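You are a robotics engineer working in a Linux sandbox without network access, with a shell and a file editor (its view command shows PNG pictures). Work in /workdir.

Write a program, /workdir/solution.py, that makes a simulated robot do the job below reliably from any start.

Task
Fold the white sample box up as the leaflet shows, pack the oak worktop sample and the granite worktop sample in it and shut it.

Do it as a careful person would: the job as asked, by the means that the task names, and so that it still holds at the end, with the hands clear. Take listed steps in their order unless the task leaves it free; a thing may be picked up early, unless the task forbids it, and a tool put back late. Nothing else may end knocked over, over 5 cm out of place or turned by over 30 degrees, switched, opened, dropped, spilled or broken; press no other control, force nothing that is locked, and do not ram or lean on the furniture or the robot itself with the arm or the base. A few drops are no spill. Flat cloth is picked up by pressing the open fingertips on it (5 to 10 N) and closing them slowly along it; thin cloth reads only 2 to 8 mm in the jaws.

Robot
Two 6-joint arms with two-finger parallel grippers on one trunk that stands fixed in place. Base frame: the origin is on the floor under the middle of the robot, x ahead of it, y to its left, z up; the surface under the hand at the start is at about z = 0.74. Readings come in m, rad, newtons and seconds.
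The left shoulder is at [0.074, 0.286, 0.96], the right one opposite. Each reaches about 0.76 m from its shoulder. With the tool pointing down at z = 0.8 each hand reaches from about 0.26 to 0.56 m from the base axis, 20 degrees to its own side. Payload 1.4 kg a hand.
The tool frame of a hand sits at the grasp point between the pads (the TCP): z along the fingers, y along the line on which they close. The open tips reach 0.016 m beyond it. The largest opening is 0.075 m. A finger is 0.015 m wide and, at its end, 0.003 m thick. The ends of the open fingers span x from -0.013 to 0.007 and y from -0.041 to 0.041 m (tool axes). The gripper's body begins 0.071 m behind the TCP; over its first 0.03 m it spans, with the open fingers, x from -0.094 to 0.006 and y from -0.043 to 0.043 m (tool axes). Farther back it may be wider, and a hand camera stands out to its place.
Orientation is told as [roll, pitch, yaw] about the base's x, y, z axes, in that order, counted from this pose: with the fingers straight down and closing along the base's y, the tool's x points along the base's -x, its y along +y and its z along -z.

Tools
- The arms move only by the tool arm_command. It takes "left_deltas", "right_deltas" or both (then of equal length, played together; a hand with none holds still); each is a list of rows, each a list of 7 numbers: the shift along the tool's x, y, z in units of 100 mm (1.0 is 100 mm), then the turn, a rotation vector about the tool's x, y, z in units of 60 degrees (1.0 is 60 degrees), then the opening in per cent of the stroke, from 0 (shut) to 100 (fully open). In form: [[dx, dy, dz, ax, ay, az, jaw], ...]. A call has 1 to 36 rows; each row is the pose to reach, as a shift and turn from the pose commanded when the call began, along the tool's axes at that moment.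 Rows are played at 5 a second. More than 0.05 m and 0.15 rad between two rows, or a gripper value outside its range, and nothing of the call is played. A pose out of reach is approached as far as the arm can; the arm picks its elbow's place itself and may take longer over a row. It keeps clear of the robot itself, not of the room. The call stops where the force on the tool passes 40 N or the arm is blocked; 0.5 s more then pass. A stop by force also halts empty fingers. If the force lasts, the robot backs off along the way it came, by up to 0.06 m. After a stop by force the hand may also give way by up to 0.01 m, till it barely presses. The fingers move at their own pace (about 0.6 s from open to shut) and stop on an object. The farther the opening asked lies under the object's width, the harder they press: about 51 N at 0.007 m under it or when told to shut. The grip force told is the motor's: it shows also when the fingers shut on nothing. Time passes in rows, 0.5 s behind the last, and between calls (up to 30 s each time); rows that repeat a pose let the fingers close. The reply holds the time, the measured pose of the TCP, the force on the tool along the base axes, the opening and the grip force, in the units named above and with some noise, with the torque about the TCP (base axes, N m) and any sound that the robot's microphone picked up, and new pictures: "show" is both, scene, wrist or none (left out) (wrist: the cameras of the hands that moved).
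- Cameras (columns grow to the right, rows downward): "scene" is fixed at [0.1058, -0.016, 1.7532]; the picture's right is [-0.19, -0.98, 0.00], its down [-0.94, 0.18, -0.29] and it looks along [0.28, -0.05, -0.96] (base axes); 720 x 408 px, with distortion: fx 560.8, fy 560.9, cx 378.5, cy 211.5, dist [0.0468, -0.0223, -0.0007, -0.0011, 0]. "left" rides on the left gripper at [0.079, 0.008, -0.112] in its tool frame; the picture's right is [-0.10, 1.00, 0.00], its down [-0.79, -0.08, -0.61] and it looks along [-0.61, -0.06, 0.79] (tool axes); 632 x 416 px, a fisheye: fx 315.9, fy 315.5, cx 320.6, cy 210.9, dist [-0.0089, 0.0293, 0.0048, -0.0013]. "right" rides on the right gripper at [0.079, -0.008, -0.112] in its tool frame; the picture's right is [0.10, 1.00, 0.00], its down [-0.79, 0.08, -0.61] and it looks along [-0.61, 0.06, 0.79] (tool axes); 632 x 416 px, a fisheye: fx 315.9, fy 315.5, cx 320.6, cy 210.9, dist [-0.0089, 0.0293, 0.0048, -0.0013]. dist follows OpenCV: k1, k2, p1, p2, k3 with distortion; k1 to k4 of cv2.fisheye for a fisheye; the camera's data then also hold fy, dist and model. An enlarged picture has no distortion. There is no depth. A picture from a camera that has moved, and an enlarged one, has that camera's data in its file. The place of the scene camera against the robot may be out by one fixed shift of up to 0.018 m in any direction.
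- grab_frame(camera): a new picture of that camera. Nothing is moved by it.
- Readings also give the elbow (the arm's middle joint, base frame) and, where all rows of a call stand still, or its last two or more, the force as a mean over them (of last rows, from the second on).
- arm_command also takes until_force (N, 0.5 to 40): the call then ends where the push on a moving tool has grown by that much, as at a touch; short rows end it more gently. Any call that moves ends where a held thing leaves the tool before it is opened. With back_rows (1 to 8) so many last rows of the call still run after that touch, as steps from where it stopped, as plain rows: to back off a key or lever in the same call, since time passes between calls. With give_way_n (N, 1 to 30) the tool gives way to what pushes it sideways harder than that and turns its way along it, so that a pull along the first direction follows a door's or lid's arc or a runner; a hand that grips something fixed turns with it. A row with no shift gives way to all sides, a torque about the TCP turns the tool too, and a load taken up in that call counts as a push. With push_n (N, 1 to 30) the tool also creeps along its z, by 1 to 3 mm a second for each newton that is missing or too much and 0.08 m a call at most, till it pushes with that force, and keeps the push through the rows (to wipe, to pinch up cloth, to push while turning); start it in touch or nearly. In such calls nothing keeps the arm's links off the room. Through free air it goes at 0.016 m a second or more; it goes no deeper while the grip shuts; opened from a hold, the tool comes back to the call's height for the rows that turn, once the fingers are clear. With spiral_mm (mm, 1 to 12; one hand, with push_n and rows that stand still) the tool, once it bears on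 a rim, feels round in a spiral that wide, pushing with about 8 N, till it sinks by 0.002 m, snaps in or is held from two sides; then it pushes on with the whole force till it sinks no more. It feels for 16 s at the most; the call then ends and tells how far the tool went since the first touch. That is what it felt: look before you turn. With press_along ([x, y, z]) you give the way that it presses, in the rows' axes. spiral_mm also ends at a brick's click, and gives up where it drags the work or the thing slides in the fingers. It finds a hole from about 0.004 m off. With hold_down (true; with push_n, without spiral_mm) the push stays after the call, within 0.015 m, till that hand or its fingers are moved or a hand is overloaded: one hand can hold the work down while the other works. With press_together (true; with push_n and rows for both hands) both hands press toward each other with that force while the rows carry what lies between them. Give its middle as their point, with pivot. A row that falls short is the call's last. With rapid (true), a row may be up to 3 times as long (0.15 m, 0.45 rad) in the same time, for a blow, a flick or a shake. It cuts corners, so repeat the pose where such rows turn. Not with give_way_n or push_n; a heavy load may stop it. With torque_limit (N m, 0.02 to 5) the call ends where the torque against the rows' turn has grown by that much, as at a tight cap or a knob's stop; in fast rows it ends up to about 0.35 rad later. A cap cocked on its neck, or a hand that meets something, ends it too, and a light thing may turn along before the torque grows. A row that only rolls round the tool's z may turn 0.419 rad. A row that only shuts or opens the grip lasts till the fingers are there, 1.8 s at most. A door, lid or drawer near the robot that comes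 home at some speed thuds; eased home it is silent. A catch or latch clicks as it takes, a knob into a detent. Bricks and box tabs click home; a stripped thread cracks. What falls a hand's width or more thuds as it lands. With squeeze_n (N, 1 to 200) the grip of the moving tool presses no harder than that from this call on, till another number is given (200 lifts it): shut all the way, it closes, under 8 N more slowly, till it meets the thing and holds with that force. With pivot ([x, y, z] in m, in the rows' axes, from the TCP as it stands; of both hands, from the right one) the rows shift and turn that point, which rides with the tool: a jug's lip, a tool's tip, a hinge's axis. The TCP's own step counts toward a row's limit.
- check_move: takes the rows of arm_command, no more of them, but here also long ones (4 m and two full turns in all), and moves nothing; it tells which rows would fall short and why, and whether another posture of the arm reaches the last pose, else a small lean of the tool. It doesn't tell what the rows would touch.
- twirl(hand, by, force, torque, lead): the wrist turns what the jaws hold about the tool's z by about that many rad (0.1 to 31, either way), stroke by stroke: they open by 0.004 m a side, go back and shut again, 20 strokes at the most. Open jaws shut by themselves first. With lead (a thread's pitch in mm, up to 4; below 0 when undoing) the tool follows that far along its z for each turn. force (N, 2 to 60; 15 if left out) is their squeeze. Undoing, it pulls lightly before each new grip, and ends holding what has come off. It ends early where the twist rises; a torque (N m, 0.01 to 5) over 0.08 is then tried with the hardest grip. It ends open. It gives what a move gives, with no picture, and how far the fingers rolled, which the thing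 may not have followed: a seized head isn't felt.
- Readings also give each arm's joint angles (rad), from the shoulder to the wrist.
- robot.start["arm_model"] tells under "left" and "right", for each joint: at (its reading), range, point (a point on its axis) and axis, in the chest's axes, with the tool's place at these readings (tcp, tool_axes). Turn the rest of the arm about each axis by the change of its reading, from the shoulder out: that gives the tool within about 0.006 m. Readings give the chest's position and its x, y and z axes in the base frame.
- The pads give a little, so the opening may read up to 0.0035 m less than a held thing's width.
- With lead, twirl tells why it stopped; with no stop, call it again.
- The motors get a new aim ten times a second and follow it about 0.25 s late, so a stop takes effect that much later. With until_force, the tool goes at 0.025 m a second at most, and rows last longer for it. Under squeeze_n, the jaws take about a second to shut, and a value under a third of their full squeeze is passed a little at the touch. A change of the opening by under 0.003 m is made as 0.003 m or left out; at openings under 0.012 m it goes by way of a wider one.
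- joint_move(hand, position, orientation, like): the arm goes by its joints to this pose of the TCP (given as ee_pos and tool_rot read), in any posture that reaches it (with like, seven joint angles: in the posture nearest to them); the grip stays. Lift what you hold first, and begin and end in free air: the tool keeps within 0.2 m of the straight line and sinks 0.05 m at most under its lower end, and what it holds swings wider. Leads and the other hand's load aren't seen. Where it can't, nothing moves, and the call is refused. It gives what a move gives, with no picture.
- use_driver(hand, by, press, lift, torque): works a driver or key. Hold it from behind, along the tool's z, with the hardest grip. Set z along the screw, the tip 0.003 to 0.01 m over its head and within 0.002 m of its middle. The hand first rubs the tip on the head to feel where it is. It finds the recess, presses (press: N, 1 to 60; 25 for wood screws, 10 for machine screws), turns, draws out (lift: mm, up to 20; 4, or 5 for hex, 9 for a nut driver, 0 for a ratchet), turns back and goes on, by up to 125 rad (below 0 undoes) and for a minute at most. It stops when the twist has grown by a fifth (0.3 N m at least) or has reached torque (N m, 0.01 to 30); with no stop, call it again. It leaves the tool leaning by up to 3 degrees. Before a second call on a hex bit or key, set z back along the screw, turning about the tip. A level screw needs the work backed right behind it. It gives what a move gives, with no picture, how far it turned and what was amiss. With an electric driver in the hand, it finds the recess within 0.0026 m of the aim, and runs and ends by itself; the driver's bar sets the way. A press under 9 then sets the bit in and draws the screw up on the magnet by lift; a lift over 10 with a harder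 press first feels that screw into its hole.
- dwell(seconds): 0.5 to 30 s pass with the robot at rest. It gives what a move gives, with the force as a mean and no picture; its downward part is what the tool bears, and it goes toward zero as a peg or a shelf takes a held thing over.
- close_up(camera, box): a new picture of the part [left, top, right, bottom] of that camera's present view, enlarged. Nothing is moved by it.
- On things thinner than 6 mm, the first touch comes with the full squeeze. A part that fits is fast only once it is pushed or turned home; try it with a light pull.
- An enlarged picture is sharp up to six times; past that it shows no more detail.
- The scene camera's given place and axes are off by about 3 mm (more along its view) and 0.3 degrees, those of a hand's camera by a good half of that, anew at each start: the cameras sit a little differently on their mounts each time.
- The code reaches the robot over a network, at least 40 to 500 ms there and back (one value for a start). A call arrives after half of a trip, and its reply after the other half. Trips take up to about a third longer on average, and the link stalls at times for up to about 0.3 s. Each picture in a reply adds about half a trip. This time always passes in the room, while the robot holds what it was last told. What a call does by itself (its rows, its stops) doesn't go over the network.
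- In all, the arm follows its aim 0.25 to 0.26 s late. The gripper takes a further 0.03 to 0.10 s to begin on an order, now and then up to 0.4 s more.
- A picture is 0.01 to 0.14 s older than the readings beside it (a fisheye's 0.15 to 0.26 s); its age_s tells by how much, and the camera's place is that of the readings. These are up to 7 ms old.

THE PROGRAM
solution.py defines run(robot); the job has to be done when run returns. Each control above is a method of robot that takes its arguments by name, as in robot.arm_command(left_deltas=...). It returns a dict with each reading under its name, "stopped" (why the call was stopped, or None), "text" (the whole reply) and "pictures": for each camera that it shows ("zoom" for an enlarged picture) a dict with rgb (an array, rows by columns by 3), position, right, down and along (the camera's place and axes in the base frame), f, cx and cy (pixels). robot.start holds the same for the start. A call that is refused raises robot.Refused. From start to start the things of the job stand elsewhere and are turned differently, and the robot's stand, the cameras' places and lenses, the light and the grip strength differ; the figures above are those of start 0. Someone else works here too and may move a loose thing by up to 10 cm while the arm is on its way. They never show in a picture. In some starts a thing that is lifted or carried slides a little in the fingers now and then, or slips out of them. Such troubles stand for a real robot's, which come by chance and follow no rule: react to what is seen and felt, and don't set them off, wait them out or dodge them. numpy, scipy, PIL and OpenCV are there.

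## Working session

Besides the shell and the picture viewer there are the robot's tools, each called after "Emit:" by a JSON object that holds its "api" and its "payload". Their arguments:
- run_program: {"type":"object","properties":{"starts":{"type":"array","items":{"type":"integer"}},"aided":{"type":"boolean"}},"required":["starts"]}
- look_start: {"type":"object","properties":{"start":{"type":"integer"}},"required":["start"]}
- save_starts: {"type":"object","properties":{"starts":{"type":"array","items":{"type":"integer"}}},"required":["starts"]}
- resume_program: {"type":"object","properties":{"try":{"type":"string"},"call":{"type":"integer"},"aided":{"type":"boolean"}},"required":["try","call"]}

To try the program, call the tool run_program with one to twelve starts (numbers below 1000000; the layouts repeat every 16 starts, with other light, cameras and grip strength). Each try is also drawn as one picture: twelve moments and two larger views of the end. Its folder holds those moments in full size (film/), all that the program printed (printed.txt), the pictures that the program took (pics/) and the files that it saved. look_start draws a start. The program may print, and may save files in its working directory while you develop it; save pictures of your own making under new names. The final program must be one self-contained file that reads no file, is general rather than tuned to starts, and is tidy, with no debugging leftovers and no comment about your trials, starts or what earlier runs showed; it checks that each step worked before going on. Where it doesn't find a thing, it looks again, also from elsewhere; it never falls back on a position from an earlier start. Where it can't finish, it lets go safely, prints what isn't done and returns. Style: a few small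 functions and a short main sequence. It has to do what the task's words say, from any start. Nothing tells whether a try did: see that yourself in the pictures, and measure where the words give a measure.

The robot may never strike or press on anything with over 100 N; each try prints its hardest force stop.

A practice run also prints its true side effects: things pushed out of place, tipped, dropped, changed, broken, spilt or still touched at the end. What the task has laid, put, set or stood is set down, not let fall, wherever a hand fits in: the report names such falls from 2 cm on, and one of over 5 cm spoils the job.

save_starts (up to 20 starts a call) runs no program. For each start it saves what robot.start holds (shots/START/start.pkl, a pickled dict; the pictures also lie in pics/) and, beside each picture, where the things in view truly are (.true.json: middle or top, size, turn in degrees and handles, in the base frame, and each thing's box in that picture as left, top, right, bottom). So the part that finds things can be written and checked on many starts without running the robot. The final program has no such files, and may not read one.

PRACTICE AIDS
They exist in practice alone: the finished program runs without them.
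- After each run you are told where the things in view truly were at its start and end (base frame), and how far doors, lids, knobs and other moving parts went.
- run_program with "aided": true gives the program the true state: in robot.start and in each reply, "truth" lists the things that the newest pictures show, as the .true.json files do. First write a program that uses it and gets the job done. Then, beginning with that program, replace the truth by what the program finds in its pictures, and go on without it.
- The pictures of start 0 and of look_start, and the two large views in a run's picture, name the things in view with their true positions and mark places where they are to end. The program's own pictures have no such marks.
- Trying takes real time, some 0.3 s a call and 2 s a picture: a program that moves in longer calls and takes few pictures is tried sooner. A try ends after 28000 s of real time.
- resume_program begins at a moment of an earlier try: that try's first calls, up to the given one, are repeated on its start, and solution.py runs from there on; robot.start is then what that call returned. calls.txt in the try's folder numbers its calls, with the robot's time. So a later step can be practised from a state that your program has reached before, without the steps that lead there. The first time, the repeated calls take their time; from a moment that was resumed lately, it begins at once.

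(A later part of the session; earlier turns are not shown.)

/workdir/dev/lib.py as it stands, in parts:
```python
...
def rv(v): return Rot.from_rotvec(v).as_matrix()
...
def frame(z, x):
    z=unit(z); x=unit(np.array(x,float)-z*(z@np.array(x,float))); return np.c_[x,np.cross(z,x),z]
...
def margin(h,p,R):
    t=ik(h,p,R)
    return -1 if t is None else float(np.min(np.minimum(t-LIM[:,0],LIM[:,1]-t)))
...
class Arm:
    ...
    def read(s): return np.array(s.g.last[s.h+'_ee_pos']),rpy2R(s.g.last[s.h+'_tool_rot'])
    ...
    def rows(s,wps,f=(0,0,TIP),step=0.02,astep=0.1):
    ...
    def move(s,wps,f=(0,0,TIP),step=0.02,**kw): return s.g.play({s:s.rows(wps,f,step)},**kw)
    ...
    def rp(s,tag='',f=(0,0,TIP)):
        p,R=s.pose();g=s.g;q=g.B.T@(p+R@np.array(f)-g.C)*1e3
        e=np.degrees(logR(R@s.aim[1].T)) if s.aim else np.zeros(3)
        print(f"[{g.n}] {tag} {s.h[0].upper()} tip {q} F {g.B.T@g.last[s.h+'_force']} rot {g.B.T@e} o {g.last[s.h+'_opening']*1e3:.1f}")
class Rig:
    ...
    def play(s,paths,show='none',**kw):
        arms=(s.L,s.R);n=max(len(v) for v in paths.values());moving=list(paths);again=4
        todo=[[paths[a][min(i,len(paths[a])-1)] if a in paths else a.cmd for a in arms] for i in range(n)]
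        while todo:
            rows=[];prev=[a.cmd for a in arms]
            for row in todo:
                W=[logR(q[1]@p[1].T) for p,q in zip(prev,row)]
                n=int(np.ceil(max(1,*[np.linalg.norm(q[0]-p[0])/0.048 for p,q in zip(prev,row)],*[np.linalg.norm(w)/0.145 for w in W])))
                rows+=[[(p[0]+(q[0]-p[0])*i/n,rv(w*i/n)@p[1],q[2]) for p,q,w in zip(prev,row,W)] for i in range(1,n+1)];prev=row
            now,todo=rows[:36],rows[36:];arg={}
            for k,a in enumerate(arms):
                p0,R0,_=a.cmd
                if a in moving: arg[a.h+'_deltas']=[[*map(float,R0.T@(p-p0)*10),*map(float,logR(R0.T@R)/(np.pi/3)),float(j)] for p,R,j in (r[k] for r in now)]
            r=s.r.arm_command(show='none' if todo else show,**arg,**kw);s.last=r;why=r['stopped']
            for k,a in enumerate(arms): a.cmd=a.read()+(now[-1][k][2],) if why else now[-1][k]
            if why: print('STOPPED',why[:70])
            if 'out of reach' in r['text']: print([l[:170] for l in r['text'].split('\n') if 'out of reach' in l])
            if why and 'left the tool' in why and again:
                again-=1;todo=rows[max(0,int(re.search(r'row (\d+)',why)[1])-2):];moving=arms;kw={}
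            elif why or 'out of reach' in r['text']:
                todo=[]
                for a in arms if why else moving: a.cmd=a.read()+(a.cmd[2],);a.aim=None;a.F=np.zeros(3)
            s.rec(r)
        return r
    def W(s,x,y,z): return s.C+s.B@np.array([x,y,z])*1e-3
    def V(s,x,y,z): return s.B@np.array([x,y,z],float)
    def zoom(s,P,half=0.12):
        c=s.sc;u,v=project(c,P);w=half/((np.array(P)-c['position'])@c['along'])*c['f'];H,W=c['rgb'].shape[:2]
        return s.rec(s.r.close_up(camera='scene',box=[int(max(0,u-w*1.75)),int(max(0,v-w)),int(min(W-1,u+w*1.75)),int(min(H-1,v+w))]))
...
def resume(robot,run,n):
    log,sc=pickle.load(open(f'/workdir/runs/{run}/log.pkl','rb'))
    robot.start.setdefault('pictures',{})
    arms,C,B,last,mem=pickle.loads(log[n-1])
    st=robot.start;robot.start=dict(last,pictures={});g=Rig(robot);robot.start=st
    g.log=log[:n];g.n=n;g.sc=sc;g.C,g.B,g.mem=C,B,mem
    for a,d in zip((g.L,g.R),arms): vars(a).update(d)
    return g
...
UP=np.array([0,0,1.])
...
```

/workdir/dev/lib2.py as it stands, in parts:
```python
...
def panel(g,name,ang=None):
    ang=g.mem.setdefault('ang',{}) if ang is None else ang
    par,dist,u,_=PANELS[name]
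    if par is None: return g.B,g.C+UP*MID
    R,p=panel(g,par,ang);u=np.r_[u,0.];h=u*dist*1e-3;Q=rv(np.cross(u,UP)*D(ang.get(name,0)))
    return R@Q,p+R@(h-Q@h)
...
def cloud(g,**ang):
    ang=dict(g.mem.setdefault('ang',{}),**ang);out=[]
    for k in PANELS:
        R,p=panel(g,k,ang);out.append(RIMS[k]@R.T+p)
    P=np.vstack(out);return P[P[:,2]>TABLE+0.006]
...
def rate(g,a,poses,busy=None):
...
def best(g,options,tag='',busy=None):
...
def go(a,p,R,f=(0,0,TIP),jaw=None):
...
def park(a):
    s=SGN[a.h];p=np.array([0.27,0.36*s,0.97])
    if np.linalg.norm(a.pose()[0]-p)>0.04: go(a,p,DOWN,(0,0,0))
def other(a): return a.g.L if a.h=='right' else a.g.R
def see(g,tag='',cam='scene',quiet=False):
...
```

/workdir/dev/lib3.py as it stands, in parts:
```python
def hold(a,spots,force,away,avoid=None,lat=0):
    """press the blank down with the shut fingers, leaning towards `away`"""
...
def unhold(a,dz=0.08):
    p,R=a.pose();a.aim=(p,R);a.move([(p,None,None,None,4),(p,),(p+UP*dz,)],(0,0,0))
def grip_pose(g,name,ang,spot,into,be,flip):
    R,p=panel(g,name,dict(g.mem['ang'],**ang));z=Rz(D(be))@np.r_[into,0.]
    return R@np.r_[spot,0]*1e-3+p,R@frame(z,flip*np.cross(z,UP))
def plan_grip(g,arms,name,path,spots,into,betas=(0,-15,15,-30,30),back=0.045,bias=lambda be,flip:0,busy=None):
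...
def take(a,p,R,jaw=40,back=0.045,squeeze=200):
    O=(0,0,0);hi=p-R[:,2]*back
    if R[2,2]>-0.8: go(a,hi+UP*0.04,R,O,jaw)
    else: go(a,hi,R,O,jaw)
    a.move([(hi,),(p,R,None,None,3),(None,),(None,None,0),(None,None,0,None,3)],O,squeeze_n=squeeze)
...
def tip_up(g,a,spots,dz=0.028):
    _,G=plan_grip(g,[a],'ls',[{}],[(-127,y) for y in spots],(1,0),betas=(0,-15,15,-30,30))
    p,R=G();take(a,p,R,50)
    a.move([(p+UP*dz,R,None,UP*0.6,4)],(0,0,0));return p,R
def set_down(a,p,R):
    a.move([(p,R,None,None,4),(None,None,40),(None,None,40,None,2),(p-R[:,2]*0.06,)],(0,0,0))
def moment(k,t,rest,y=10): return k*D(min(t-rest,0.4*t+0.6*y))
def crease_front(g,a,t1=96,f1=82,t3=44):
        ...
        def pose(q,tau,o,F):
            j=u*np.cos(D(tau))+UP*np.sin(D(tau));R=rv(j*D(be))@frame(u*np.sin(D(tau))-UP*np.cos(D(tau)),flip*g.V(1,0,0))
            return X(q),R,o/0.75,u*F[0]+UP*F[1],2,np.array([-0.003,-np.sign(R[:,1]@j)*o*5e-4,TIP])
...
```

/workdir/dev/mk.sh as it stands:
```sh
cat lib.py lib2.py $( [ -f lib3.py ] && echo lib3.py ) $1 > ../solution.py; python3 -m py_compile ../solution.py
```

```bash
cd /workdir/dev; cat > g1.py <<'E'
FROM=('060_start8',196)
def snd(r):
    s=[l[:200] for l in r['text'].split('\n') if 'sound' in l.lower() or 'click' in l.lower() or 'heard' in l.lower()]
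    if s: print(s,[k for k in r if 'sound' in k])
def main(g,W,V,L,R):
    a=R;u=V(0,1,0)
    def st(a,tag,r):
        a.rp(tag);snd(r);print(r['right_opening'],r['right_grasp_force']);see(g,quiet=True)
    E=W(-58,-82,53)
    st(L,15,L.move([(E,None,None,-UP*18,4),(E,None,None,-UP*18,2)]))
    for j in(14.5,17,22,30):
        st(R,j,R.move([(None,None,j,-UP*3,6)],squeeze_n=6))
    st(R,0,R.move([(None,None,0,-UP*3,10)],squeeze_n=7))
    st(R,0,R.move([(None,None,0,-UP*3,8)],squeeze_n=200))
    p,Q=L.pose();L.aim=(p,Q);L.move([(p,Q,None,None,4),(p+UP*0.01,),(p+UP*0.02+u*0.06,)],(0,0,0))
    a.move([(None,None,70,None,6)]);see(g,'free')
E
sh mk.sh g1.py
```

```text
(no output)
```

Emit:
{"api": "resume_program", "payload": {"try": "060_start8", "call": 196, "aided": true}}

```text
start 8: the program ran to its end; ended at 424 s after 17 calls; force stops 0; side effects: sample box front is still touched; picture: runs/061_start8/film.png
truly, at the start (base frame, m): white sample box middle [0.435, -0.031, 0.741], turned 4.0 degrees; oak worktop sample middle [0.518, 0.355, 0.75], turned 154.0 degrees; white sample box inside top [0.435, -0.03, 0.743], turned 4.0 degrees; granite worktop sample middle [0.533, -0.407, 0.75], turned 36.0 degrees; white sample box left lid wing middle [0.321, 0.162, 0.741], turned to 0.0 degrees (shut 90.0, open 0.0); white sample box left front ear middle [0.331, -0.141, 0.741], turned to -0.0 degrees (shut 90.0, open 0.0); white sample box lid middle [0.421, 0.165, 0.741], turned to 0.0 degrees (shut 90.0, open 0.0); white sample box lid flap middle [0.415, 0.257, 0.741], turned to 0.0 degrees (shut 90.0, open 0.0); white sample box inner wall middle [0.446, -0.188, 0.741], turned to 0.0 degrees (shut 90.0, open 0.0); white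 sample box wall top middle [0.444, -0.16, 0.741], turned to -0.0 degrees (shut 90.0, open 0.0); white sample box left back ear middle [0.317, 0.061, 0.741], turned to 0.0 degrees (shut 90.0, open 0.0); white sample box back wall middle [0.428, 0.07, 0.741], turned to -0.0 degrees (shut 90.0, open 0.0); white sample box front wall middle [0.442, -0.132, 0.741], turned to -0.0 degrees (shut 90.0, open 0.0); white sample box left side middle [0.324, -0.039, 0.741], turned to 0.0 degrees (shut 90.0, open 0.0); white sample box right lid wing middle [0.521, 0.176, 0.741], turned to 0.0 degrees (shut 90.0, open 0.0); white sample box right back ear middle [0.539, 0.077, 0.741], turned to 0.0 degrees (shut 90.0, open 0.0)
truly, at the end (base frame, m): white sample box middle [0.409, -0.034, 0.742], turned 2.0 degrees; oak worktop sample middle [0.518, 0.355, 0.75], turned 154.0 degrees; white sample box inside top [0.409, -0.032, 0.743], turned 2.0 degrees; granite worktop sample middle [0.533, -0.407, 0.75], turned 36.0 degrees; white sample box front wall middle [0.412, -0.124, 0.762], turned to 56.7 degrees (shut 90.0, open 0.0); white sample box inner wall middle [0.412, -0.113, 0.794], turned to 72.6 degrees (shut 90.0, open 0.0); white sample box wall top middle [0.412, -0.137, 0.786], turned to 40.4 degrees (shut 90.0, open 0.0); white sample box left side middle [0.32, -0.037, 0.766], turned to 84.4 degrees (shut 90.0, open 0.0); white sample box left front ear middle [0.352, -0.11, 0.769], turned to 87.2 degrees (shut 90.0, open 0.0); white sample box left back ear middle [0.314, 0.064, 0.766], turned to -6.5 degrees (shut 90.0, open 0.0); white sample box right side middle [0.498, -0.031, 0.766], turned to 84.3 degrees (shut 90.0, open 0.0); white sample box back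 wall middle [0.406, 0.067, 0.742], turned to 0.0 degrees (shut 90.0, open 0.0); white sample box right back ear middle [0.497, 0.069, 0.766], turned to -5.1 degrees (shut 90.0, open 0.0); white sample box left lid wing middle [0.302, 0.163, 0.742], turned to 0.5 degrees (shut 90.0, open 0.0); white sample box lid middle [0.403, 0.163, 0.741], turned to -0.0 degrees (shut 90.0, open 0.0); white sample box right lid wing middle [0.504, 0.169, 0.742], turned to 0.1 degrees (shut 90.0, open 0.0)
truly, parts that move: white sample box left lid wing turns from 90 (shut) to 0 (open) degrees: 0 at the start, 0 to 0.5 on the way, 0.5 at the end; white sample box left front ear turns from 90 (shut) to 0 (open) degrees: -0 at the start, -0 to 90 on the way, 87.2 at the end; white sample box lid turns from 90 (shut) to 0 (open) degrees: 0 at the start, 0 to 2.6 on the way, -0 at the end; white sample box lid flap turns from 90 (shut) to 0 (open) degrees: 0 at the start, 0 to 0.1 on the way, 0.1 at the end; white sample box inner wall turns from 90 (shut) to 0 (open) degrees: 0 at the start, 0 to 120.8 on the way, 72.6 at the end; white sample box wall top turns from 90 (shut) to 0 (open) degrees: -0 at the start, -0 to 72.1 on the way, 40.4 at the end; white sample box left back ear turns from 90 (shut) to 0 (open) degrees: 0 at the start, -6.5 to 0 on the way, -6.5 at the end; white sample box back wall turns from 90 (shut) to 0 (open) degrees: -0 at the start, -0.6 to 0.9 on the way, 0 at the end
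[197] 15 L tip [-56.2 -81.4  51.4] F [ 1.4 -1.4 15.7] rot [ 0.2 -1.4  0.2] o 0.0
0.009 8.7
[198]  moved [ 3.9 -4.1  6. ] 0 tilt 3 front=90.5 inner=118.7 top=60.8 lfe=90.0 ls=88.0 rs=88.0
[199] 14.5 R tip [ -0.7 -76.6   8. ] F [ 0.7 -0.2 -1.3] rot [-0.3 -0.6 -0.3] o 11.1
0.0111 4.4
[200]  moved [ 3.9 -4.1  1. ] 0 front=90.5 inner=108.7 top=68.7 lfe=90.0 ls=88.3 rs=88.3
[201] 17 R tip [ -1.1 -75.9   8.2] F [ 0.6  1.3 -1.4] rot [-0.2 -0.7  0.4] o 11.9
0.0119 0.1
[202]  moved [ 3.9 -4.1  1. ] 0 front=90.5 inner=108.6 top=68.8 lfe=90.0 ls=88.3 rs=88.3
[203] 22 R tip [ -1.6 -76.2   9.5] F [ 0.3 -0.  -1.2] rot [-0.3 -0.3 -0.2] o 14.8
0.0148 0.0
[204]  moved [ 3.9 -4.1  1. ] 0 front=90.5 inner=108.5 top=68.9 lfe=90.0 ls=88.3 rs=88.3
[205] 30 R tip [ -1.3 -80.6   9.7] F [ 2.7 -0.6  0.1] rot [-0.9 -0.3  0.2] o 23.4
0.0234 0.0
[206]  moved [ 3.9 -4.1  1. ] 0 front=90.5 inner=108.2 top=69.0 lfe=90.0 ls=88.3 rs=88.3
[207] 0 R tip [ -2.5 -76.3   9.9] F [ 2.2 -1.   0. ] rot [-0.4 -0.2  0. ] o 9.1
0.0091 8.9
[208]  moved [ 3.9 -4.1  2. ] 0 front=90.4 inner=108.2 top=72.0 lfe=89.9 ls=88.5 rs=88.5
[209] 0 R tip [ -2.4 -76.7   9.8] F [ 1.  -0.3 -0.4] rot [-0.4 -0.2  0. ] o 8.4
0.0084 55.0
[210]  moved [ 3.9 -4.1  1. ] 0 front=90.3 inner=108.1 top=72.1 lfe=89.8 ls=88.5 rs=88.5
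[213] free moved [2.1 1.9 2. ] 0 front=56.7 inner=72.6 top=40.4 rs=84.3
```

```bash
cd /workdir/dev; python3 - <<'E'
s=open('lib3.py').read()
s=s[:s.index('def moment(')]+'''MY=0.2
def snd(r):
    s=[l[:200] for l in r['text'].split('\\n') if 'sound' in l.lower() or 'click' in l.lower() or 'heard' in l.lower()]
    if s: print(s,[k for k in r if 'sound' in k])
def crease_front(g,a):
    O=(0,0,0);u=g.V(0,1,0);b=other(a)
    key=lambda f,t,i,*_:dict(front=f,top=t,inner=i)
    path=[(14,10,6,0,1),(20,25,8,0.3,4),(26,50,8,0,5),(26,75,8,0,4),(22,102,8,0,2),(40,84,6,2,2),(60,66,3,3.5,2),(84,50,0,4.5,3),(46,54,0,0,0)]
    _,G=plan_grip(g,[a],'inner',[key(*path[k]) for k in (0,2,4,7,8)],[(0,-175)],(0,1),betas=(0,-12,12,-25,25),busy=False)
    p,R=G(**key(*path[0]));sy=np.sign(R[2,1]);low=lambda o:np.array([-0.003,-sy*(o*5e-4+0.002),TIP]);E=g.W(0,-181,0);f=low(36)
    R=G(**key(0,36,0))[1]
    go(a,E-u*0.015+UP*0.05,R,f,48)
    held=tip_up(g,b,(10,30,50))
    a.move([(E-u*0.015+UP*0.006,),(None,None,None,None,2),(E+u*0.015+UP*0.006,None,None,None,4),(None,)],f);a.rp('under',f)
    set_down(b,*held);see(g,'under');hold(b,[(0,215,3),(-30,215,3)],16,u,lat=-u*2)
    p,R=G(**key(*path[0]));a.move([(p,R,0,UP*1.5,4,O),(None,None,0,UP*1.5,2,O)],f);a.rp('got',O);see(g,'held',quiet=True)
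    if g.last[a.h+'_opening']<0.001: raise ValueError('missed')
    Rp,pp=panel(g,'inner',key(*path[0]));f=R.T@(Rp@[0,-0.1323,0]+pp-p)
    def wp(fr,t,i,lat,push):
        p,R=G(**key(fr,t,i))
        return p+R@f,R,None,g.V(0,np.sin(D(fr)),np.cos(D(fr)))*lat+g.V(0,np.cos(D(fr)),-np.sin(D(fr)))*push,2
    for i,j in((1,3),(3,5),(5,8)):
        a.move([wp(*k) for k in path[i:j]]+[wp(*path[j-1])],f);a.rp(path[j-1],f);see(g,'held',quiet=True)
    P,R=wp(*path[-1])[:2]
    a.move([wp(65,52,0,2,1),(P,R,0,None,2),(None,None,45),(None,None,45,None,3),(P-R[:,2]*0.05,)],f)
    see(g,'free')
def roll_over(g,a,dbg=True,ru=30,rl=23):
    u=g.V(0,1,0);X=lambda q:g.W(0,-76.7+q[0],1.4+q[1]);b=other(a);A=g.mem['ang'];f0,t0,i0=A['front'],A['top'],A['inner']
    dr=lambda t:np.array([-np.cos(D(t)),np.sin(D(t))]);nr=lambda t:dr(t-90);jx=lambda t:dr(180-t)
    lower=lambda f:rl*dr(f)+1.5*nr(f)
    upper=lambda f,t,i:49.3*dr(f)+6.8*dr(f+t)+ru*dr(f+t+i)+1.5*nr(f+t+i)
    def both(f,t,i):
        c=upper(f,t,i)-lower(f);return lower(f),np.degrees(np.arctan2(c[1],c[0])),np.linalg.norm(c)
    _,tau,o=both(78,86,6);off=o*jx(tau)
    path=[(upper(f0,t0,i0)-off+d,tau,o,np.zeros(2)) for d in ([-25,45],[-22,0])]
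    path+=[(upper(f,t,i)-off,tau,o,-n*nr(f+t+i)) for f,t,i,n in ((f0,t0,i0,0),(60,64,2,1.2),(72,75,4,3))]
    path+=[both(f,t,i)+(np.array(F),) for f,t,i,F in ((78,86,6,(1,-4.5)),(84,98,8,(2,-6.5)),(89,110,9,(2.5,-7.5)),(90,119,12,(3,-7.5)),(90,120,22,(3,-7)),(90,120,31,(3,-7)),(90,102,54,(3,-6)),(90,82,80,(3,-5)),(90,66,105,(3,-4)))]
    print([(round(p[1]),round(p[2])) for p in path[5:]])
    def setup(be,flip):
        def pose(q,tau,o,F):
            j=u*np.cos(D(tau))+UP*np.sin(D(tau));R=rv(j*D(be))@frame(u*np.sin(D(tau))-UP*np.cos(D(tau)),flip*g.V(1,0,0))
            return X(q),R,o/0.75,u*F[0]+UP*F[1],2,np.array([-0.003,-np.sign(R[:,1]@j)*o*5e-4,TIP])
        return [pose(*k) for k in path]
    pts=cloud(g,front=90,top=90,inner=90)
    _,key=best(g,((a,(be,flip),abs(be)/60,[(w[0]-w[1]@w[5],w[1],pts) for w in setup(be,flip)]) for be in (0,-12,12,-25,25) for flip in (1,-1)),'fork')
    W=setup(*key)
    go(a,W[0][0],W[0][1],W[0][5],W[0][2])
    for i,j in ((1,6),(6,9),(9,11),(11,14)):
        snd(a.move(W[i:j]+[W[j-1]],W[i-1][5]))
        if dbg:
            a.rp(f'want {g.B.T@(W[j-1][0]-g.C)*1e3}',W[j-1][5]);T=see(g,quiet=True)
    P,R,_,F,_,f=W[-1];f0=f*[1,0.6,1];R=frame(-UP,R[:,0])
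    for j,F in ((0,4),(0,10),(15,6),(24,3)):
        snd(a.move([(P,R,j,u*2-UP*F,3,f0),(P,R,j,u*2-UP*F,3,f0)],f0));a.rp('shut',f0);see(g,quiet=True)
    p,R=a.pose();a.aim=(p,R)
    a.move([(p,R,None,None,3),(p,R,70),(p,R,70,None,2),(p+UP*0.06,)],(0,0,0));see(g,'free')
'''
open('lib3.py','w').write(s)
E
cat > g1.py <<'E'
FROM=('044_start8',145)
def main(g,W,V,L,R):
    unhold(L);crease_front(g,R)
    if g.mem['ang']['top']>35: roll_over(g,R)
E
sh mk.sh g1.py
```

```text
(no output)
```

Emit:
{"api": "resume_program", "payload": {"try": "044_start8", "call": 145, "aided": true}}

```text
start 8: the program ran to its end; ended at 380 s after 41 calls; force stops 0; side effects: sample box lid is still touched; picture: runs/062_start8/film.png
truly, at the start (base frame, m): white sample box middle [0.435, -0.031, 0.741], turned 4.0 degrees; oak worktop sample middle [0.518, 0.355, 0.75], turned 154.0 degrees; white sample box inside top [0.435, -0.03, 0.743], turned 4.0 degrees; granite worktop sample middle [0.533, -0.407, 0.75], turned 36.0 degrees; white sample box left lid wing middle [0.321, 0.162, 0.741], turned to 0.0 degrees (shut 90.0, open 0.0); white sample box left front ear middle [0.331, -0.141, 0.741], turned to -0.0 degrees (shut 90.0, open 0.0); white sample box lid middle [0.421, 0.165, 0.741], turned to 0.0 degrees (shut 90.0, open 0.0); white sample box lid flap middle [0.415, 0.257, 0.741], turned to 0.0 degrees (shut 90.0, open 0.0); white sample box inner wall middle [0.446, -0.188, 0.741], turned to 0.0 degrees (shut 90.0, open 0.0); white sample box wall top middle [0.444, -0.16, 0.741], turned to -0.0 degrees (shut 90.0, open 0.0); white sample box left back ear middle [0.317, 0.061, 0.741], turned to 0.0 degrees (shut 90.0, open 0.0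); white sample box back wall middle [0.428, 0.07, 0.741], turned to -0.0 degrees (shut 90.0, open 0.0); white sample box front wall middle [0.442, -0.132, 0.741], turned to -0.0 degrees (shut 90.0, open 0.0); white sample box left side middle [0.324, -0.039, 0.741], turned to 0.0 degrees (shut 90.0, open 0.0); white sample box right lid wing middle [0.521, 0.176, 0.741], turned to 0.0 degrees (shut 90.0, open 0.0); white sample box right back ear middle [0.539, 0.077, 0.741], turned to 0.0 degrees (shut 90.0, open 0.0)
truly, at the end (base frame, m): white sample box middle [0.403, -0.036, 0.741], turned 2.0 degrees; oak worktop sample middle [0.518, 0.355, 0.75], turned 154.0 degrees; white sample box inside top [0.403, -0.034, 0.743], turned 2.0 degrees; granite worktop sample middle [0.533, -0.407, 0.75], turned 36.0 degrees; white sample box lid middle [0.396, 0.161, 0.741], turned to 0.0 degrees (shut 90.0, open 0.0); white sample box wall top middle [0.406, -0.109, 0.791], turned to 78.4 degrees (shut 90.0, open 0.0); white sample box inner wall middle [0.406, -0.105, 0.768], turned to 100.6 degrees (shut 90.0, open 0.0); white sample box front wall middle [0.406, -0.113, 0.766], turned to 89.5 degrees (shut 90.0, open 0.0); white sample box lid flap middle [0.392, 0.253, 0.741], turned to 0.1 degrees (shut 90.0, open 0.0); white sample box left front ear middle [0.349, -0.111, 0.767], turned to 89.6 degrees (shut 90.0, open 0.0); white sample box left lid wing middle [0.295, 0.16, 0.742], turned to 0.1 degrees (shut 90.0, open 0.0); white sample box right lid wing middle [0.496, 0.168, 0.742], turned to 0.1 degrees (shut 90.0, open 0.0); white sample box back wall middle [0.399, 0.065, 0.741], turned to -0.0 degrees (shut 90.0, open 0.0); white sample box right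 side middle [0.49, -0.032, 0.766], turned to 88.6 degrees (shut 90.0, open 0.0); white sample box left side middle [0.316, -0.039, 0.766], turned to 88.6 degrees (shut 90.0, open 0.0); white sample box right back ear middle [0.489, 0.068, 0.766], turned to -5.1 degrees (shut 90.0, open 0.0)
truly, parts that move: white sample box left lid wing turns from 90 (shut) to 0 (open) degrees: 0 at the start, 0 to 0.1 on the way, 0.1 at the end; white sample box left front ear turns from 90 (shut) to 0 (open) degrees: -0 at the start, -0 to 93.8 on the way, 89.6 at the end; white sample box lid turns from 90 (shut) to 0 (open) degrees: 0 at the start, 0 to 1.5 on the way, 0 at the end; white sample box lid flap turns from 90 (shut) to 0 (open) degrees: 0 at the start, 0 to 0.1 on the way, 0.1 at the end; white sample box inner wall turns from 90 (shut) to 0 (open) degrees: 0 at the start, -1.9 to 107.9 on the way, 100.6 at the end; white sample box wall top turns from 90 (shut) to 0 (open) degrees: -0 at the start, -0 to 98.4 on the way, 78.4 at the end; white sample box left back ear turns from 90 (shut) to 0 (open) degrees: 0 at the start, -6.5 to 0 on the way, -6.5 at the end; white sample box back wall turns from 90 (shut) to 0 (open) degrees: -0 at the start, -2 to 3.1 on the way, -0 at the end
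] 0 tilt 4 inner=8.2 top=8.3 front=7.0 back=3.1
[158] (26, 50, 8, 0, 5) R tip [  -0.9 -115.7   31.8] F [-2.4 -6.1  3.4] rot [1.6 0.3 0.5] o 2.0
[159] held moved [1. 1. 1.] 0 inner=14.5 top=31.2 front=36.4
[160] (22, 102, 8, 0, 2) R tip [   0.1 -115.8   29.4] F [-2.8 -5.6  2.7] rot [-0.   0.1  0.6] o 2.0
[161] held moved [1. 1. 1.] 0 inner=11.1 top=92.7 front=27.9
[162] (84, 50, 0, 4.5, 3) R tip [ -0.1 -69.3  54.3] F [-2.9 -7.4  3.8] rot [1.4 0.1 0.5] o 2.0
[163] held moved [1. 1. 1.] 0 inner=-1.9 top=44.1 front=90.7 lfe=93.8 rfe=94.9
[165] free moved [1. 1. 1.] 0 top=47.5 front=44.8
[(47, 47), (32, 42), (18, 36), (8, 31), (0, 27), (-6, 23), (-5, 22), (-2, 19), (-1, 14)]
 plan fork right (0, -1) m 0.45 c 49
[167] want [  0.  -82.9  23.6] R tip [ -3.3 -83.8  20.9] F [-1.4 -0.6  4.6] rot [-0.1  0.6  0.2] o 47.2
[168]  moved [0. 0. 1.] 0 top=76.3 front=83.9 inner=6.8 lfe=92.7 rfe=94.7 ls=85.3 rs=84.7
[169] want [  0.  -78.2  24.4] R tip [ -1.6 -75.9  26. ] F [-3.4 -3.8  9. ] rot [0.6 0.8 0.1] o 31.6
[170]  moved [0. 0. 1.] 0 top=97.8 inner=29.9 front=90.5 lfe=91.1 rfe=91.4 ls=91.2 rs=91.3
STOPPED stopped in row 5 (right hand): the held thing left the tool; the comma
[172] want [  0.  -78.2  24.4] R tip [ -2.  -77.   25.6] F [-4.  -7.3  9.3] rot [ 1.   0.8 -0.1] o 23.0
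[173]  moved [0. 0. 1.] 0 top=98.4 inner=55.4 front=90.5 lfe=90.8 rfe=90.9 ls=91.2 rs=91.3
STOPPED stopped in row 2 (right hand): the held thing left the tool; the comma
[175] want [  0.  -78.2  24.4] R tip [ -3.1 -75.5  24.3] F [ 0.8 -3.7  4.4] rot [1.4 0.9 0.1] o 15.8
[176]  moved [-2.  -0.9  1. ] 0 top=79.0 inner=86.2 front=90.5 lfe=90.6 rfe=90.4 ls=88.7 rs=88.8
[177] shut R tip [ -2.7 -76.8  24. ] F [ 2.5 -1.2  4.4] rot [1.  0.6 0.4] o 8.5
[178]  moved [-2.  -0.9  2. ] 0 tilt 1 top=72.3 inner=107.9 front=89.9 lid=1.5 lfe=89.6 rfe=89.6 ls=88.4 back=-2.0 rs=88.4
[179] shut R tip [ -3.  -76.8  23.2] F [-2.9 -3.9 10.5] rot [0.2 0.6 0.5] o 8.5
[180]  moved [-2.  -0.9  2. ] 0 top=72.6 inner=107.6 front=89.9 lfe=89.6 rfe=89.6 ls=88.5 rs=88.5
[181] shut R tip [  6.2 -76.1  21.8] F [-2.6 -2.1  2.3] rot [ 0.6 -1.3 -0.3] o 11.1
[182]  moved [-2.  -0.9  1. ] 0 inner=101.6 top=77.3 front=89.6 rfe=89.6 lfe=89.6 rs=88.6 ls=88.6
[183] shut R tip [  6.6 -71.8  21.8] F [-1.  -2.4  0.2] rot [ 1.5 -1.5  0.3] o 19.0
[184]  moved [-2.  -0.9  2. ] 0 inner=101.1 top=77.9 front=89.6 rfe=89.6 lfe=89.6 rs=88.6 ls=88.6
[186] free moved [-2.  -0.9  1. ] 0 top=78.3 inner=100.6 front=89.5 rfe=89.6 lfe=89.6 rs=88.6 ls=88.6
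```

```bash
cd /workdir/dev; grep -i -E "click|sound|heard" ../runs/062_start8/calls.txt | head; tail -3 ../runs/062_start8/calls.txt | cut -c1-300
python3 - <<'E'
s=open('lib.py').read()
s=s.replace("            if why: print('STOPPED',why[:70])\n","            if why: print('STOPPED',why[:70])\n            if re.search('click|sound|heard|thud',r['text'],re.I): print('SOUND',[l[:150] for l in r['text'].split('\\n') if re.search('click|sound|heard|thud',l,re.I)],[(k,r[k]) for k in r if 'sound' in k])\n")
open('lib.py','w').write(s)
E
cat > g1.py <<'E'
FROM=('062_start8',186)
def main(g,W,V,L,R):
    E=W(0,-72.5,52);u=V(0,1,0);Q=frame(-UP,u);f=(-0.003,0,TIP)
    if margin('right',E,Q)<0.1: Q=frame(-UP,-u)
    go(R,E+UP*0.03,Q,f,0)
    R.move([(E+UP*0.008,),(None,),(E-UP*0.003,None,None,None,3),(None,)],f);R.rp('touch',f)
    for F in(8,15,22,29):
        r=R.move([(E,None,None,-UP*F,3),(E,None,None,-UP*F,2)],f);R.rp(F,f);see(g,quiet=True)
    unhold(R);see(g,'free');print(r['text'][-900:]);print(list(r))
    unhold(L);park(R);park(L);g.zoom(W(0,-20,0),0.12)
E
sh mk.sh g1.py
```

```text
184 377.3 s grab_frame
185 380.1 s arm_command
186 380.2 s grab_frame
```

Emit:
{"api": "resume_program", "payload": {"try": "062_start8", "call": 186, "aided": true}}

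```text
start 8: the program ran to its end; ended at 409 s after 17 calls; force stops 0; side effects: none; picture: runs/063_start8/film.png
truly, at the start (base frame, m): white sample box middle [0.435, -0.031, 0.741], turned 4.0 degrees; oak worktop sample middle [0.518, 0.355, 0.75], turned 154.0 degrees; white sample box inside top [0.435, -0.03, 0.743], turned 4.0 degrees; granite worktop sample middle [0.533, -0.407, 0.75], turned 36.0 degrees; white sample box left lid wing middle [0.321, 0.162, 0.741], turned to 0.0 degrees (shut 90.0, open 0.0); white sample box left front ear middle [0.331, -0.141, 0.741], turned to -0.0 degrees (shut 90.0, open 0.0); white sample box lid middle [0.421, 0.165, 0.741], turned to 0.0 degrees (shut 90.0, open 0.0); white sample box lid flap middle [0.415, 0.257, 0.741], turned to 0.0 degrees (shut 90.0, open 0.0); white sample box inner wall middle [0.446, -0.188, 0.741], turned to 0.0 degrees (shut 90.0, open 0.0); white sample box wall top middle [0.444, -0.16, 0.741], turned to -0.0 degrees (shut 90.0, open 0.0); white sample box left back ear middle [0.317, 0.061, 0.741], turned to 0.0 degrees (shut 90.0, open 0.0); white sample box back wall middle [0.428, 0.07, 0.741], turned to -0.0 degrees (shut 90.0, open 0.0); white sample box front wall middle [0.442, -0.132, 0.741], turned to -0.0 degrees (shut 90.0, open 0.0); white sample box left side middle [0.324, -0.039, 0.741], turned to 0.0 degrees (shut 90.0, open 0.0); white sample box right lid wing middle [0.521, 0.176, 0.741], turned to 0.0 degrees (shut 90.0, open 0.0); white sample box right back ear middle [0.539, 0.077, 0.741], turned to 0.0 degrees (shut 90.0, open 0.0)
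truly, at the end (base frame, m): white sample box middle [0.403, -0.036, 0.742], turned 2.0 degrees; oak worktop sample middle [0.518, 0.355, 0.75], turned 154.0 degrees; white sample box inside top [0.403, -0.034, 0.743], turned 2.0 degrees; granite worktop sample middle [0.533, -0.407, 0.75], turned 36.0 degrees; white sample box lid flap middle [0.392, 0.253, 0.742], turned to 0.1 degrees (shut 90.0, open 0.0); white sample box left lid wing middle [0.295, 0.16, 0.742], turned to 0.1 degrees (shut 90.0, open 0.0); white sample box lid middle [0.396, 0.161, 0.741], turned to 0.0 degrees (shut 90.0, open 0.0); white sample box left front ear middle [0.349, -0.111, 0.766], turned to 89.6 degrees (shut 90.0, open 0.0); white sample box wall top middle [0.406, -0.109, 0.791], turned to 90.0 degrees (shut 90.0, open 0.0); white sample box front wall middle [0.407, -0.113, 0.766], turned to 89.4 degrees (shut 90.0, open 0.0); white sample box inner wall middle [0.406, -0.105, 0.766], turned to 89.1 degrees (shut 90.0, open 0.0); white sample box left back ear middle [0.31, 0.061, 0.766], turned to -6.5 degrees (shut 90.0, open 0.0); white sample box right lid wing middle [0.496, 0.168, 0.742], turned to 0.1 degrees (shut 90.0, open 0.0); white sample box left side middle [0.317, -0.039, 0.766], turned to 89.2 degrees (shut 90.0, open 0.0); white sample box back wall middle [0.399, 0.065, 0.742], turned to -0.0 degrees (shut 90.0, open 0.0); white sample box right back ear middle [0.489, 0.068, 0.766], turned to -5.1 degrees (shut 90.0, open 0.0)
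truly, parts that move: white sample box left lid wing turns from 90 (shut) to 0 (open) degrees: 0 at the start, 0 to 0.1 on the way, 0.1 at the end; white sample box left front ear turns from 90 (shut) to 0 (open) degrees: -0 at the start, -0 to 93.8 on the way, 89.6 at the end; white sample box lid turns from 90 (shut) to 0 (open) degrees: 0 at the start, 0 to 1.5 on the way, 0 at the end; white sample box lid flap turns from 90 (shut) to 0 (open) degrees: 0 at the start, 0 to 0.1 on the way, 0.1 at the end; white sample box inner wall turns from 90 (shut) to 0 (open) degrees: 0 at the start, -1.9 to 107.9 on the way, 89.1 at the end; white sample box wall top turns from 90 (shut) to 0 (open) degrees: -0 at the start, -0 to 98.4 on the way, 90 at the end; white sample box left back ear turns from 90 (shut) to 0 (open) degrees: 0 at the start, -6.5 to 0 on the way, -6.5 at the end; white sample box back wall turns from 90 (shut) to 0 (open) degrees: -0 at the start, -2 to 3.1 on the way, -0 at the end
SOUND ['heard: click, click'] []
[188] touch R tip [  0.8 -70.8  50.6] F [-0.1  0.5  4.6] rot [ 0.5 -0.3 -0.1] o 0.0
[189] 8 R tip [  0.1 -71.6  50.1] F [-0.5  0.   5.5] rot [ 0.1 -0.2  0.3] o 0.0
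[190]  moved [0. 0. 1.] 0 top=81.0 inner=98.1
[191] 15 R tip [  0.  -72.1  49.5] F [-0.3  1.4 11.2] rot [-0.1 -0.1 -0.1] o 0.0
[192]  moved [0. 0. 1.] 0 top=81.0 inner=98.1
[193] 22 R tip [ -0.9 -72.4  48.2] F [-0.3  1.2 16.9] rot [-0.1  0.   0.3] o 0.0
[194]  moved [0. 0. 1.] 0 top=84.9 inner=94.2
[195] 29 R tip [ -3.8 -73.5  45.5] F [-1.4 -0.1 23.5] rot [-0.5  0.7  0.1] o 0.0
[196]  moved [0. 0. 1.] 0 top=89.4 inner=89.8
[198] free moved [0. 0. 2.] 0 top=90.0 inner=89.1
time_s: 393.8
left_ee_pos: [0.3924, 0.1781, 0.7579]
left_tool_rot: [-0.044, -0.309, -1.522]
left_force: [-0.1, 1.1, 12.9]
left_mean force: [-0.55, 1.27, 12.44]
left_ft_torque: [0.14, -0.04, -0.01]
left_opening: 0.0
left_grasp_force: 41.7
left_joint angles: [0.321, 0.604, 0.0, 1.969, 0.497, 1.267, -1.197]
left_elbow: [0.2209, 0.246, 1.177]
right_ee_pos: [0.4008, -0.1035, 0.8039]
right_tool_rot: [-0.028, 0.024, -1.489]
right_force: [-1.4, -0.1, 23.5]
right_mean force: [-1.24, 0.92, 23.57]
right_ft_torque: [-0.13, -0.1, 0.03]
right_opening: 0.0
right_grasp_force: 41.9
right_joint angles: [0.403, 0.597, 0.0, 1.782, 0.782, 1.539, 1.892]
right_elbow: [0.215, -0.234, 1.1781]
right joints allow a turn about the tool's z of: [0.0, -4.014]
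chest position: [-0.0004, 0.0001, 0.96]
chest axes: [[1.0, 0.0, 0.0005], [0.0, 1.0, -0.0001], [-0.0005, 0.0001, 1.0]]
['stopped', 'text', 'time_s', 'left_ee_pos', 'left_tool_rot', 'left_force', 'left_mean force', 'left_ft_torque', 'left_opening', 'left_grasp_force', 'left_joint angles', 'left_elbow', 'right_ee_pos', 'right_tool_rot', 'right_force', 'right_mean force', 'right_ft_torque', 'right_opening', 'right_grasp_force', 'right_joint angles', 'right_elbow', "right joints allow a turn about the tool's z of", 'chest position', 'chest axes', 'truth', 'pictures']
 resync [ 0.   0.4  0.9 -1.8  0.4  0.4]
```

```bash
cd /workdir/dev; cat > lib4.py <<'E'

O3=(0,0,0)
def clamp(g,a,press=6,xs=(0,),betas=(0,-15,15,-30,30),extra=()):
    """grip the finished front wall from above"""
    _,G=plan_grip(g,[a],'front',[{}],[(x,-125.5+12) for x in xs],(0,1),betas=betas)
    p,R=G();p=p+g.V(0,0.0034,0);take(a,p,R,45)
    a.move([(p,R,None,-UP*press,2)],O3);return p,R
def unclamp(a):
    p,R=a.pose();a.aim=(p,R);a.move([(p,R,None,None,3),(None,None,45),(None,None,45,None,2),(p-R[:,2]*0.06,)],O3)
def pitched(g,deg):
    H=g.W(0,-78,0);Q=rv(g.V(1,0,0)*D(deg));return lambda p,R:(H+Q@(p-H),Q@R)
def raise_lid(g,a,tilt=10,goal=94):
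    b=other(a);p0,R0=b.aim;X=pitched(g,tilt);b0=tilt*390/235
    path=[dict(back=t) for t in np.linspace(b0,goal,5)]
    _,G=plan_grip(g,[a],'flap',path,[(x,306) for x in (0,-30,30)],(0,-1),betas=(0,-15,15,-25,25,-35,35,-45,45))
    p,R=X(*G(back=-0.5));hi=p-R[:,2]*0.045
    go(a,hi+UP*0.03,R,O3,60)
    b.move([X(p0,R0)+(None,-UP*4,5),(None,None,None,-UP*4,2)],O3);see(g,'tipped',quiet=True)
    a.move([(hi,),(p,R,None,None,3),(None,),(None,None,0),(None,None,0,None,3)],O3,squeeze_n=200);a.rp('got',O3)
    g.play({a:a.rows([G(back=b0)+(None,UP*1,5)],O3),b:b.rows([(p0,R0,None,-UP*7,5)],O3)})
    F=lambda t:g.V(0,-np.sin(D(t)),np.cos(D(t)))
    a.move([G(back=t)+(None,F(t)*1.0) for t in np.linspace(b0,goal,9)[1:]]+[(None,None,None,F(goal)*1.3,2)],O3);see(g,'up',quiet=True)
    rest=0.6*(91-10);p,R=G(back=rest)
    a.move([G(back=t) for t in np.linspace(goal,rest,5)[1:]]+[(None,None,40),(None,None,40,None,2),(p-R[:,2]*0.045,)],O3)
    see(g,'free')
def wing_options(g,a,name,th0,goal):
    s=-1 if name[0]=='l' else 1;b0=g.mem['ang']['back'];rest=0.6*(goal-15)
    for b1 in (b0,b0+12,b0+25):
        path=[{name:th0+(goal-th0)*k,'back':b0+(b1-b0)*k} for k in np.linspace(0,1,6)]+[{name:rest,'back':b0}]
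        clouds=[cloud(g,**k) for k in path]
        for be in (0,10,20,30,40,50):
            for flip in (1,-1):
                spot=(s*(115+be*0.1),244);P=[grip_pose(g,name,k,spot,(0,-1),-s*be,flip)+(c,) for k,c in zip(path,clouds)]
                P+=[(p-R[:,2]*0.04,R,c) for p,R,c in (P[0],P[-1])]
                yield a,(b1,be,flip),(b1-b0)/60+max(0,25-be)/40,P
E
cat mk.sh; sed -i 's/lib3.py/lib3.py lib4.py/' mk.sh
cat > off.py <<'E'
import pickle,numpy as np,sys
exec(open('lib.py').read()+open('lib2.py').read()+open('lib3.py').read()+open('lib4.py').read())
class Fake:
    start={}
def load(run,n): return resume(Fake(),run,n)
E
cat > t.py <<'E'
exec(open('off.py').read())
g=load('063_start8',198);L,R=g.L,g.R
g.mem['ang'].update(lbe=86,rbe=86,back=48)
for name in('lw','rw'):
  for a in(L,R):
    out=[(k,)+tuple(np.round(rate(g,a,P),3)) for _,k,c,P in wing_options(g,a,name,0,155)]
    print(name,a.h,[(k,float(m),float(c)) for k,m,c in out if m>0])
g.mem['ang'].update(back=0)
for a in(L,):
  for be in(0,-15,15,-25,25,-35,35,-45,45):
    for flip in(1,-1):
        m=[round(margin(a.h,*grip_pose(g,'flap',dict(back=t),(0,306),(0,-1),be,flip)),2) for t in(12,30,50,70,94)]
        m2=[round(margin(a.h,*grip_pose(g,'flap',dict(back=48,flap=t),(0,306),(0,-1),be,flip)),2) for t in(0,30,60,80,100,120)]
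        if max(m)>0: print(be,flip,m,m2)
E
python3 t.py
```

```text
cat lib.py lib2.py $( [ -f lib3.py ] && echo lib3.py ) $1 > ../solution.py; python3 -m py_compile ../solution.py
lw left []
lw right []
rw left []
rw right []
0 1 [0.03, 0.51, 0.57, 0.37, -1] [0.57, 0.42, 0.1, -0.24, -1, -1]
0 -1 [0.01, -0.62, -1.01, -0.62, -0.28] [-1.05, -0.74, -0.44, -0.21, -0.4, -0.79]
-15 1 [-0.4, 0.03, 0.15, -0.01, -1] [0.15, 0.07, -0.26, -1, -1, -1]
15 1 [0.19, 0.48, 0.88, 0.71, 0.15] [0.84, 0.75, 0.43, 0.12, -0.33, -1]
25 1 [0.17, 0.5, 0.83, 0.92, 0.39] [0.81, 0.97, 0.65, 0.36, -0.05, -0.69]
35 1 [0.25, 0.51, 0.64, 0.98, 0.62] [0.62, 0.85, 0.89, 0.63, 0.25, -0.39]
45 1 [-0.13, 0.34, 0.47, 0.81, 0.85] [0.45, 0.68, 0.87, 0.59, 0.35, 0.03]
```

```bash
cd /workdir/dev; echo 'cat lib.py lib2.py lib3.py lib4.py $1 > ../solution.py; python3 -m py_compile ../solution.py' > mk.sh
cat > t.py <<'E'
exec(open('off.py').read())
g=load('063_start8',198);L,R=g.L,g.R
g.mem['ang'].update(lbe=86,rbe=86,back=48)
for name,s in(('lw',-1),('rw',1)):
 for a in (L,R):
  for b in(30,48,70,90):
   for be in(0,20,40):
    for flip in(1,-1):
        m=[margin(a.h,*grip_pose(g,name,{'back':b,name:t},(s*117,244),(0,-1),-s*be,flip)) for t in range(0,161,20)]
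        if sum(np.array(m)>0.05)>=5: print(name,a.h[0],b,be,flip,''.join('#' if x>0.2 else '+' if x>0.05 else '.' for x in m))
for b in(48,70,90):
  for be in(0,-15,15,-30,30,-45,45):
    for flip in(1,-1):
        m=[margin('right',*grip_pose(g,'flap',dict(back=b,flap=t),(0,306),(0,-1),be,flip)) for t in range(0,161,20)]
        if sum(np.array(m)>0.05)>=4: print('flap R',b,be,flip,''.join('#' if x>0.2 else '+' if x>0.05 else '.' for x in m))
E
python3 t.py
```

```text
lw l 30 0 1 ######+..
lw l 30 0 -1 ...+#####
lw l 30 20 1 ######+..
lw l 30 20 -1 ..+######
lw l 30 40 1 ..+###+..
lw l 30 40 -1 ..+#####.
lw l 48 0 1 #####+...
lw l 48 0 -1 ..+######
lw l 48 20 1 #####....
lw l 48 20 -1 .+#######
lw l 48 40 -1 .+#####+.
lw l 70 0 1 ####+....
lw l 70 0 -1 .+#######
lw l 70 20 -1 .######++
lw l 70 40 -1 +###+....
lw l 90 0 -1 .########
lw r 70 40 1 ######+..
lw r 90 0 1 ########+
lw r 90 20 1 ########.
lw r 90 40 1 #######+.
rw l 30 0 1 ######+..
rw l 30 0 -1 ...+#####
rw l 30 20 1 ...####+.
rw l 30 20 -1 ...+#####
rw l 30 40 1 ....####+
rw l 30 40 -1 ...+#####
rw l 48 0 1 #######..
rw l 48 0 -1 ....+####
rw l 48 20 -1 ....+####
rw l 48 40 -1 ....+####
rw l 70 0 1 ...+###+.
rw r 90 40 -1 ....#####
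flap R 48 15 1 ...####..
flap R 48 30 1 ...####..
flap R 48 45 1 ..#####..
flap R 70 15 1 ..####...
flap R 70 30 1 .#####...
flap R 70 45 1 .#####...
flap R 90 0 1 .+###....
flap R 90 15 1 .####....
flap R 90 30 1 #####....
flap R 90 45 1 #####....
```

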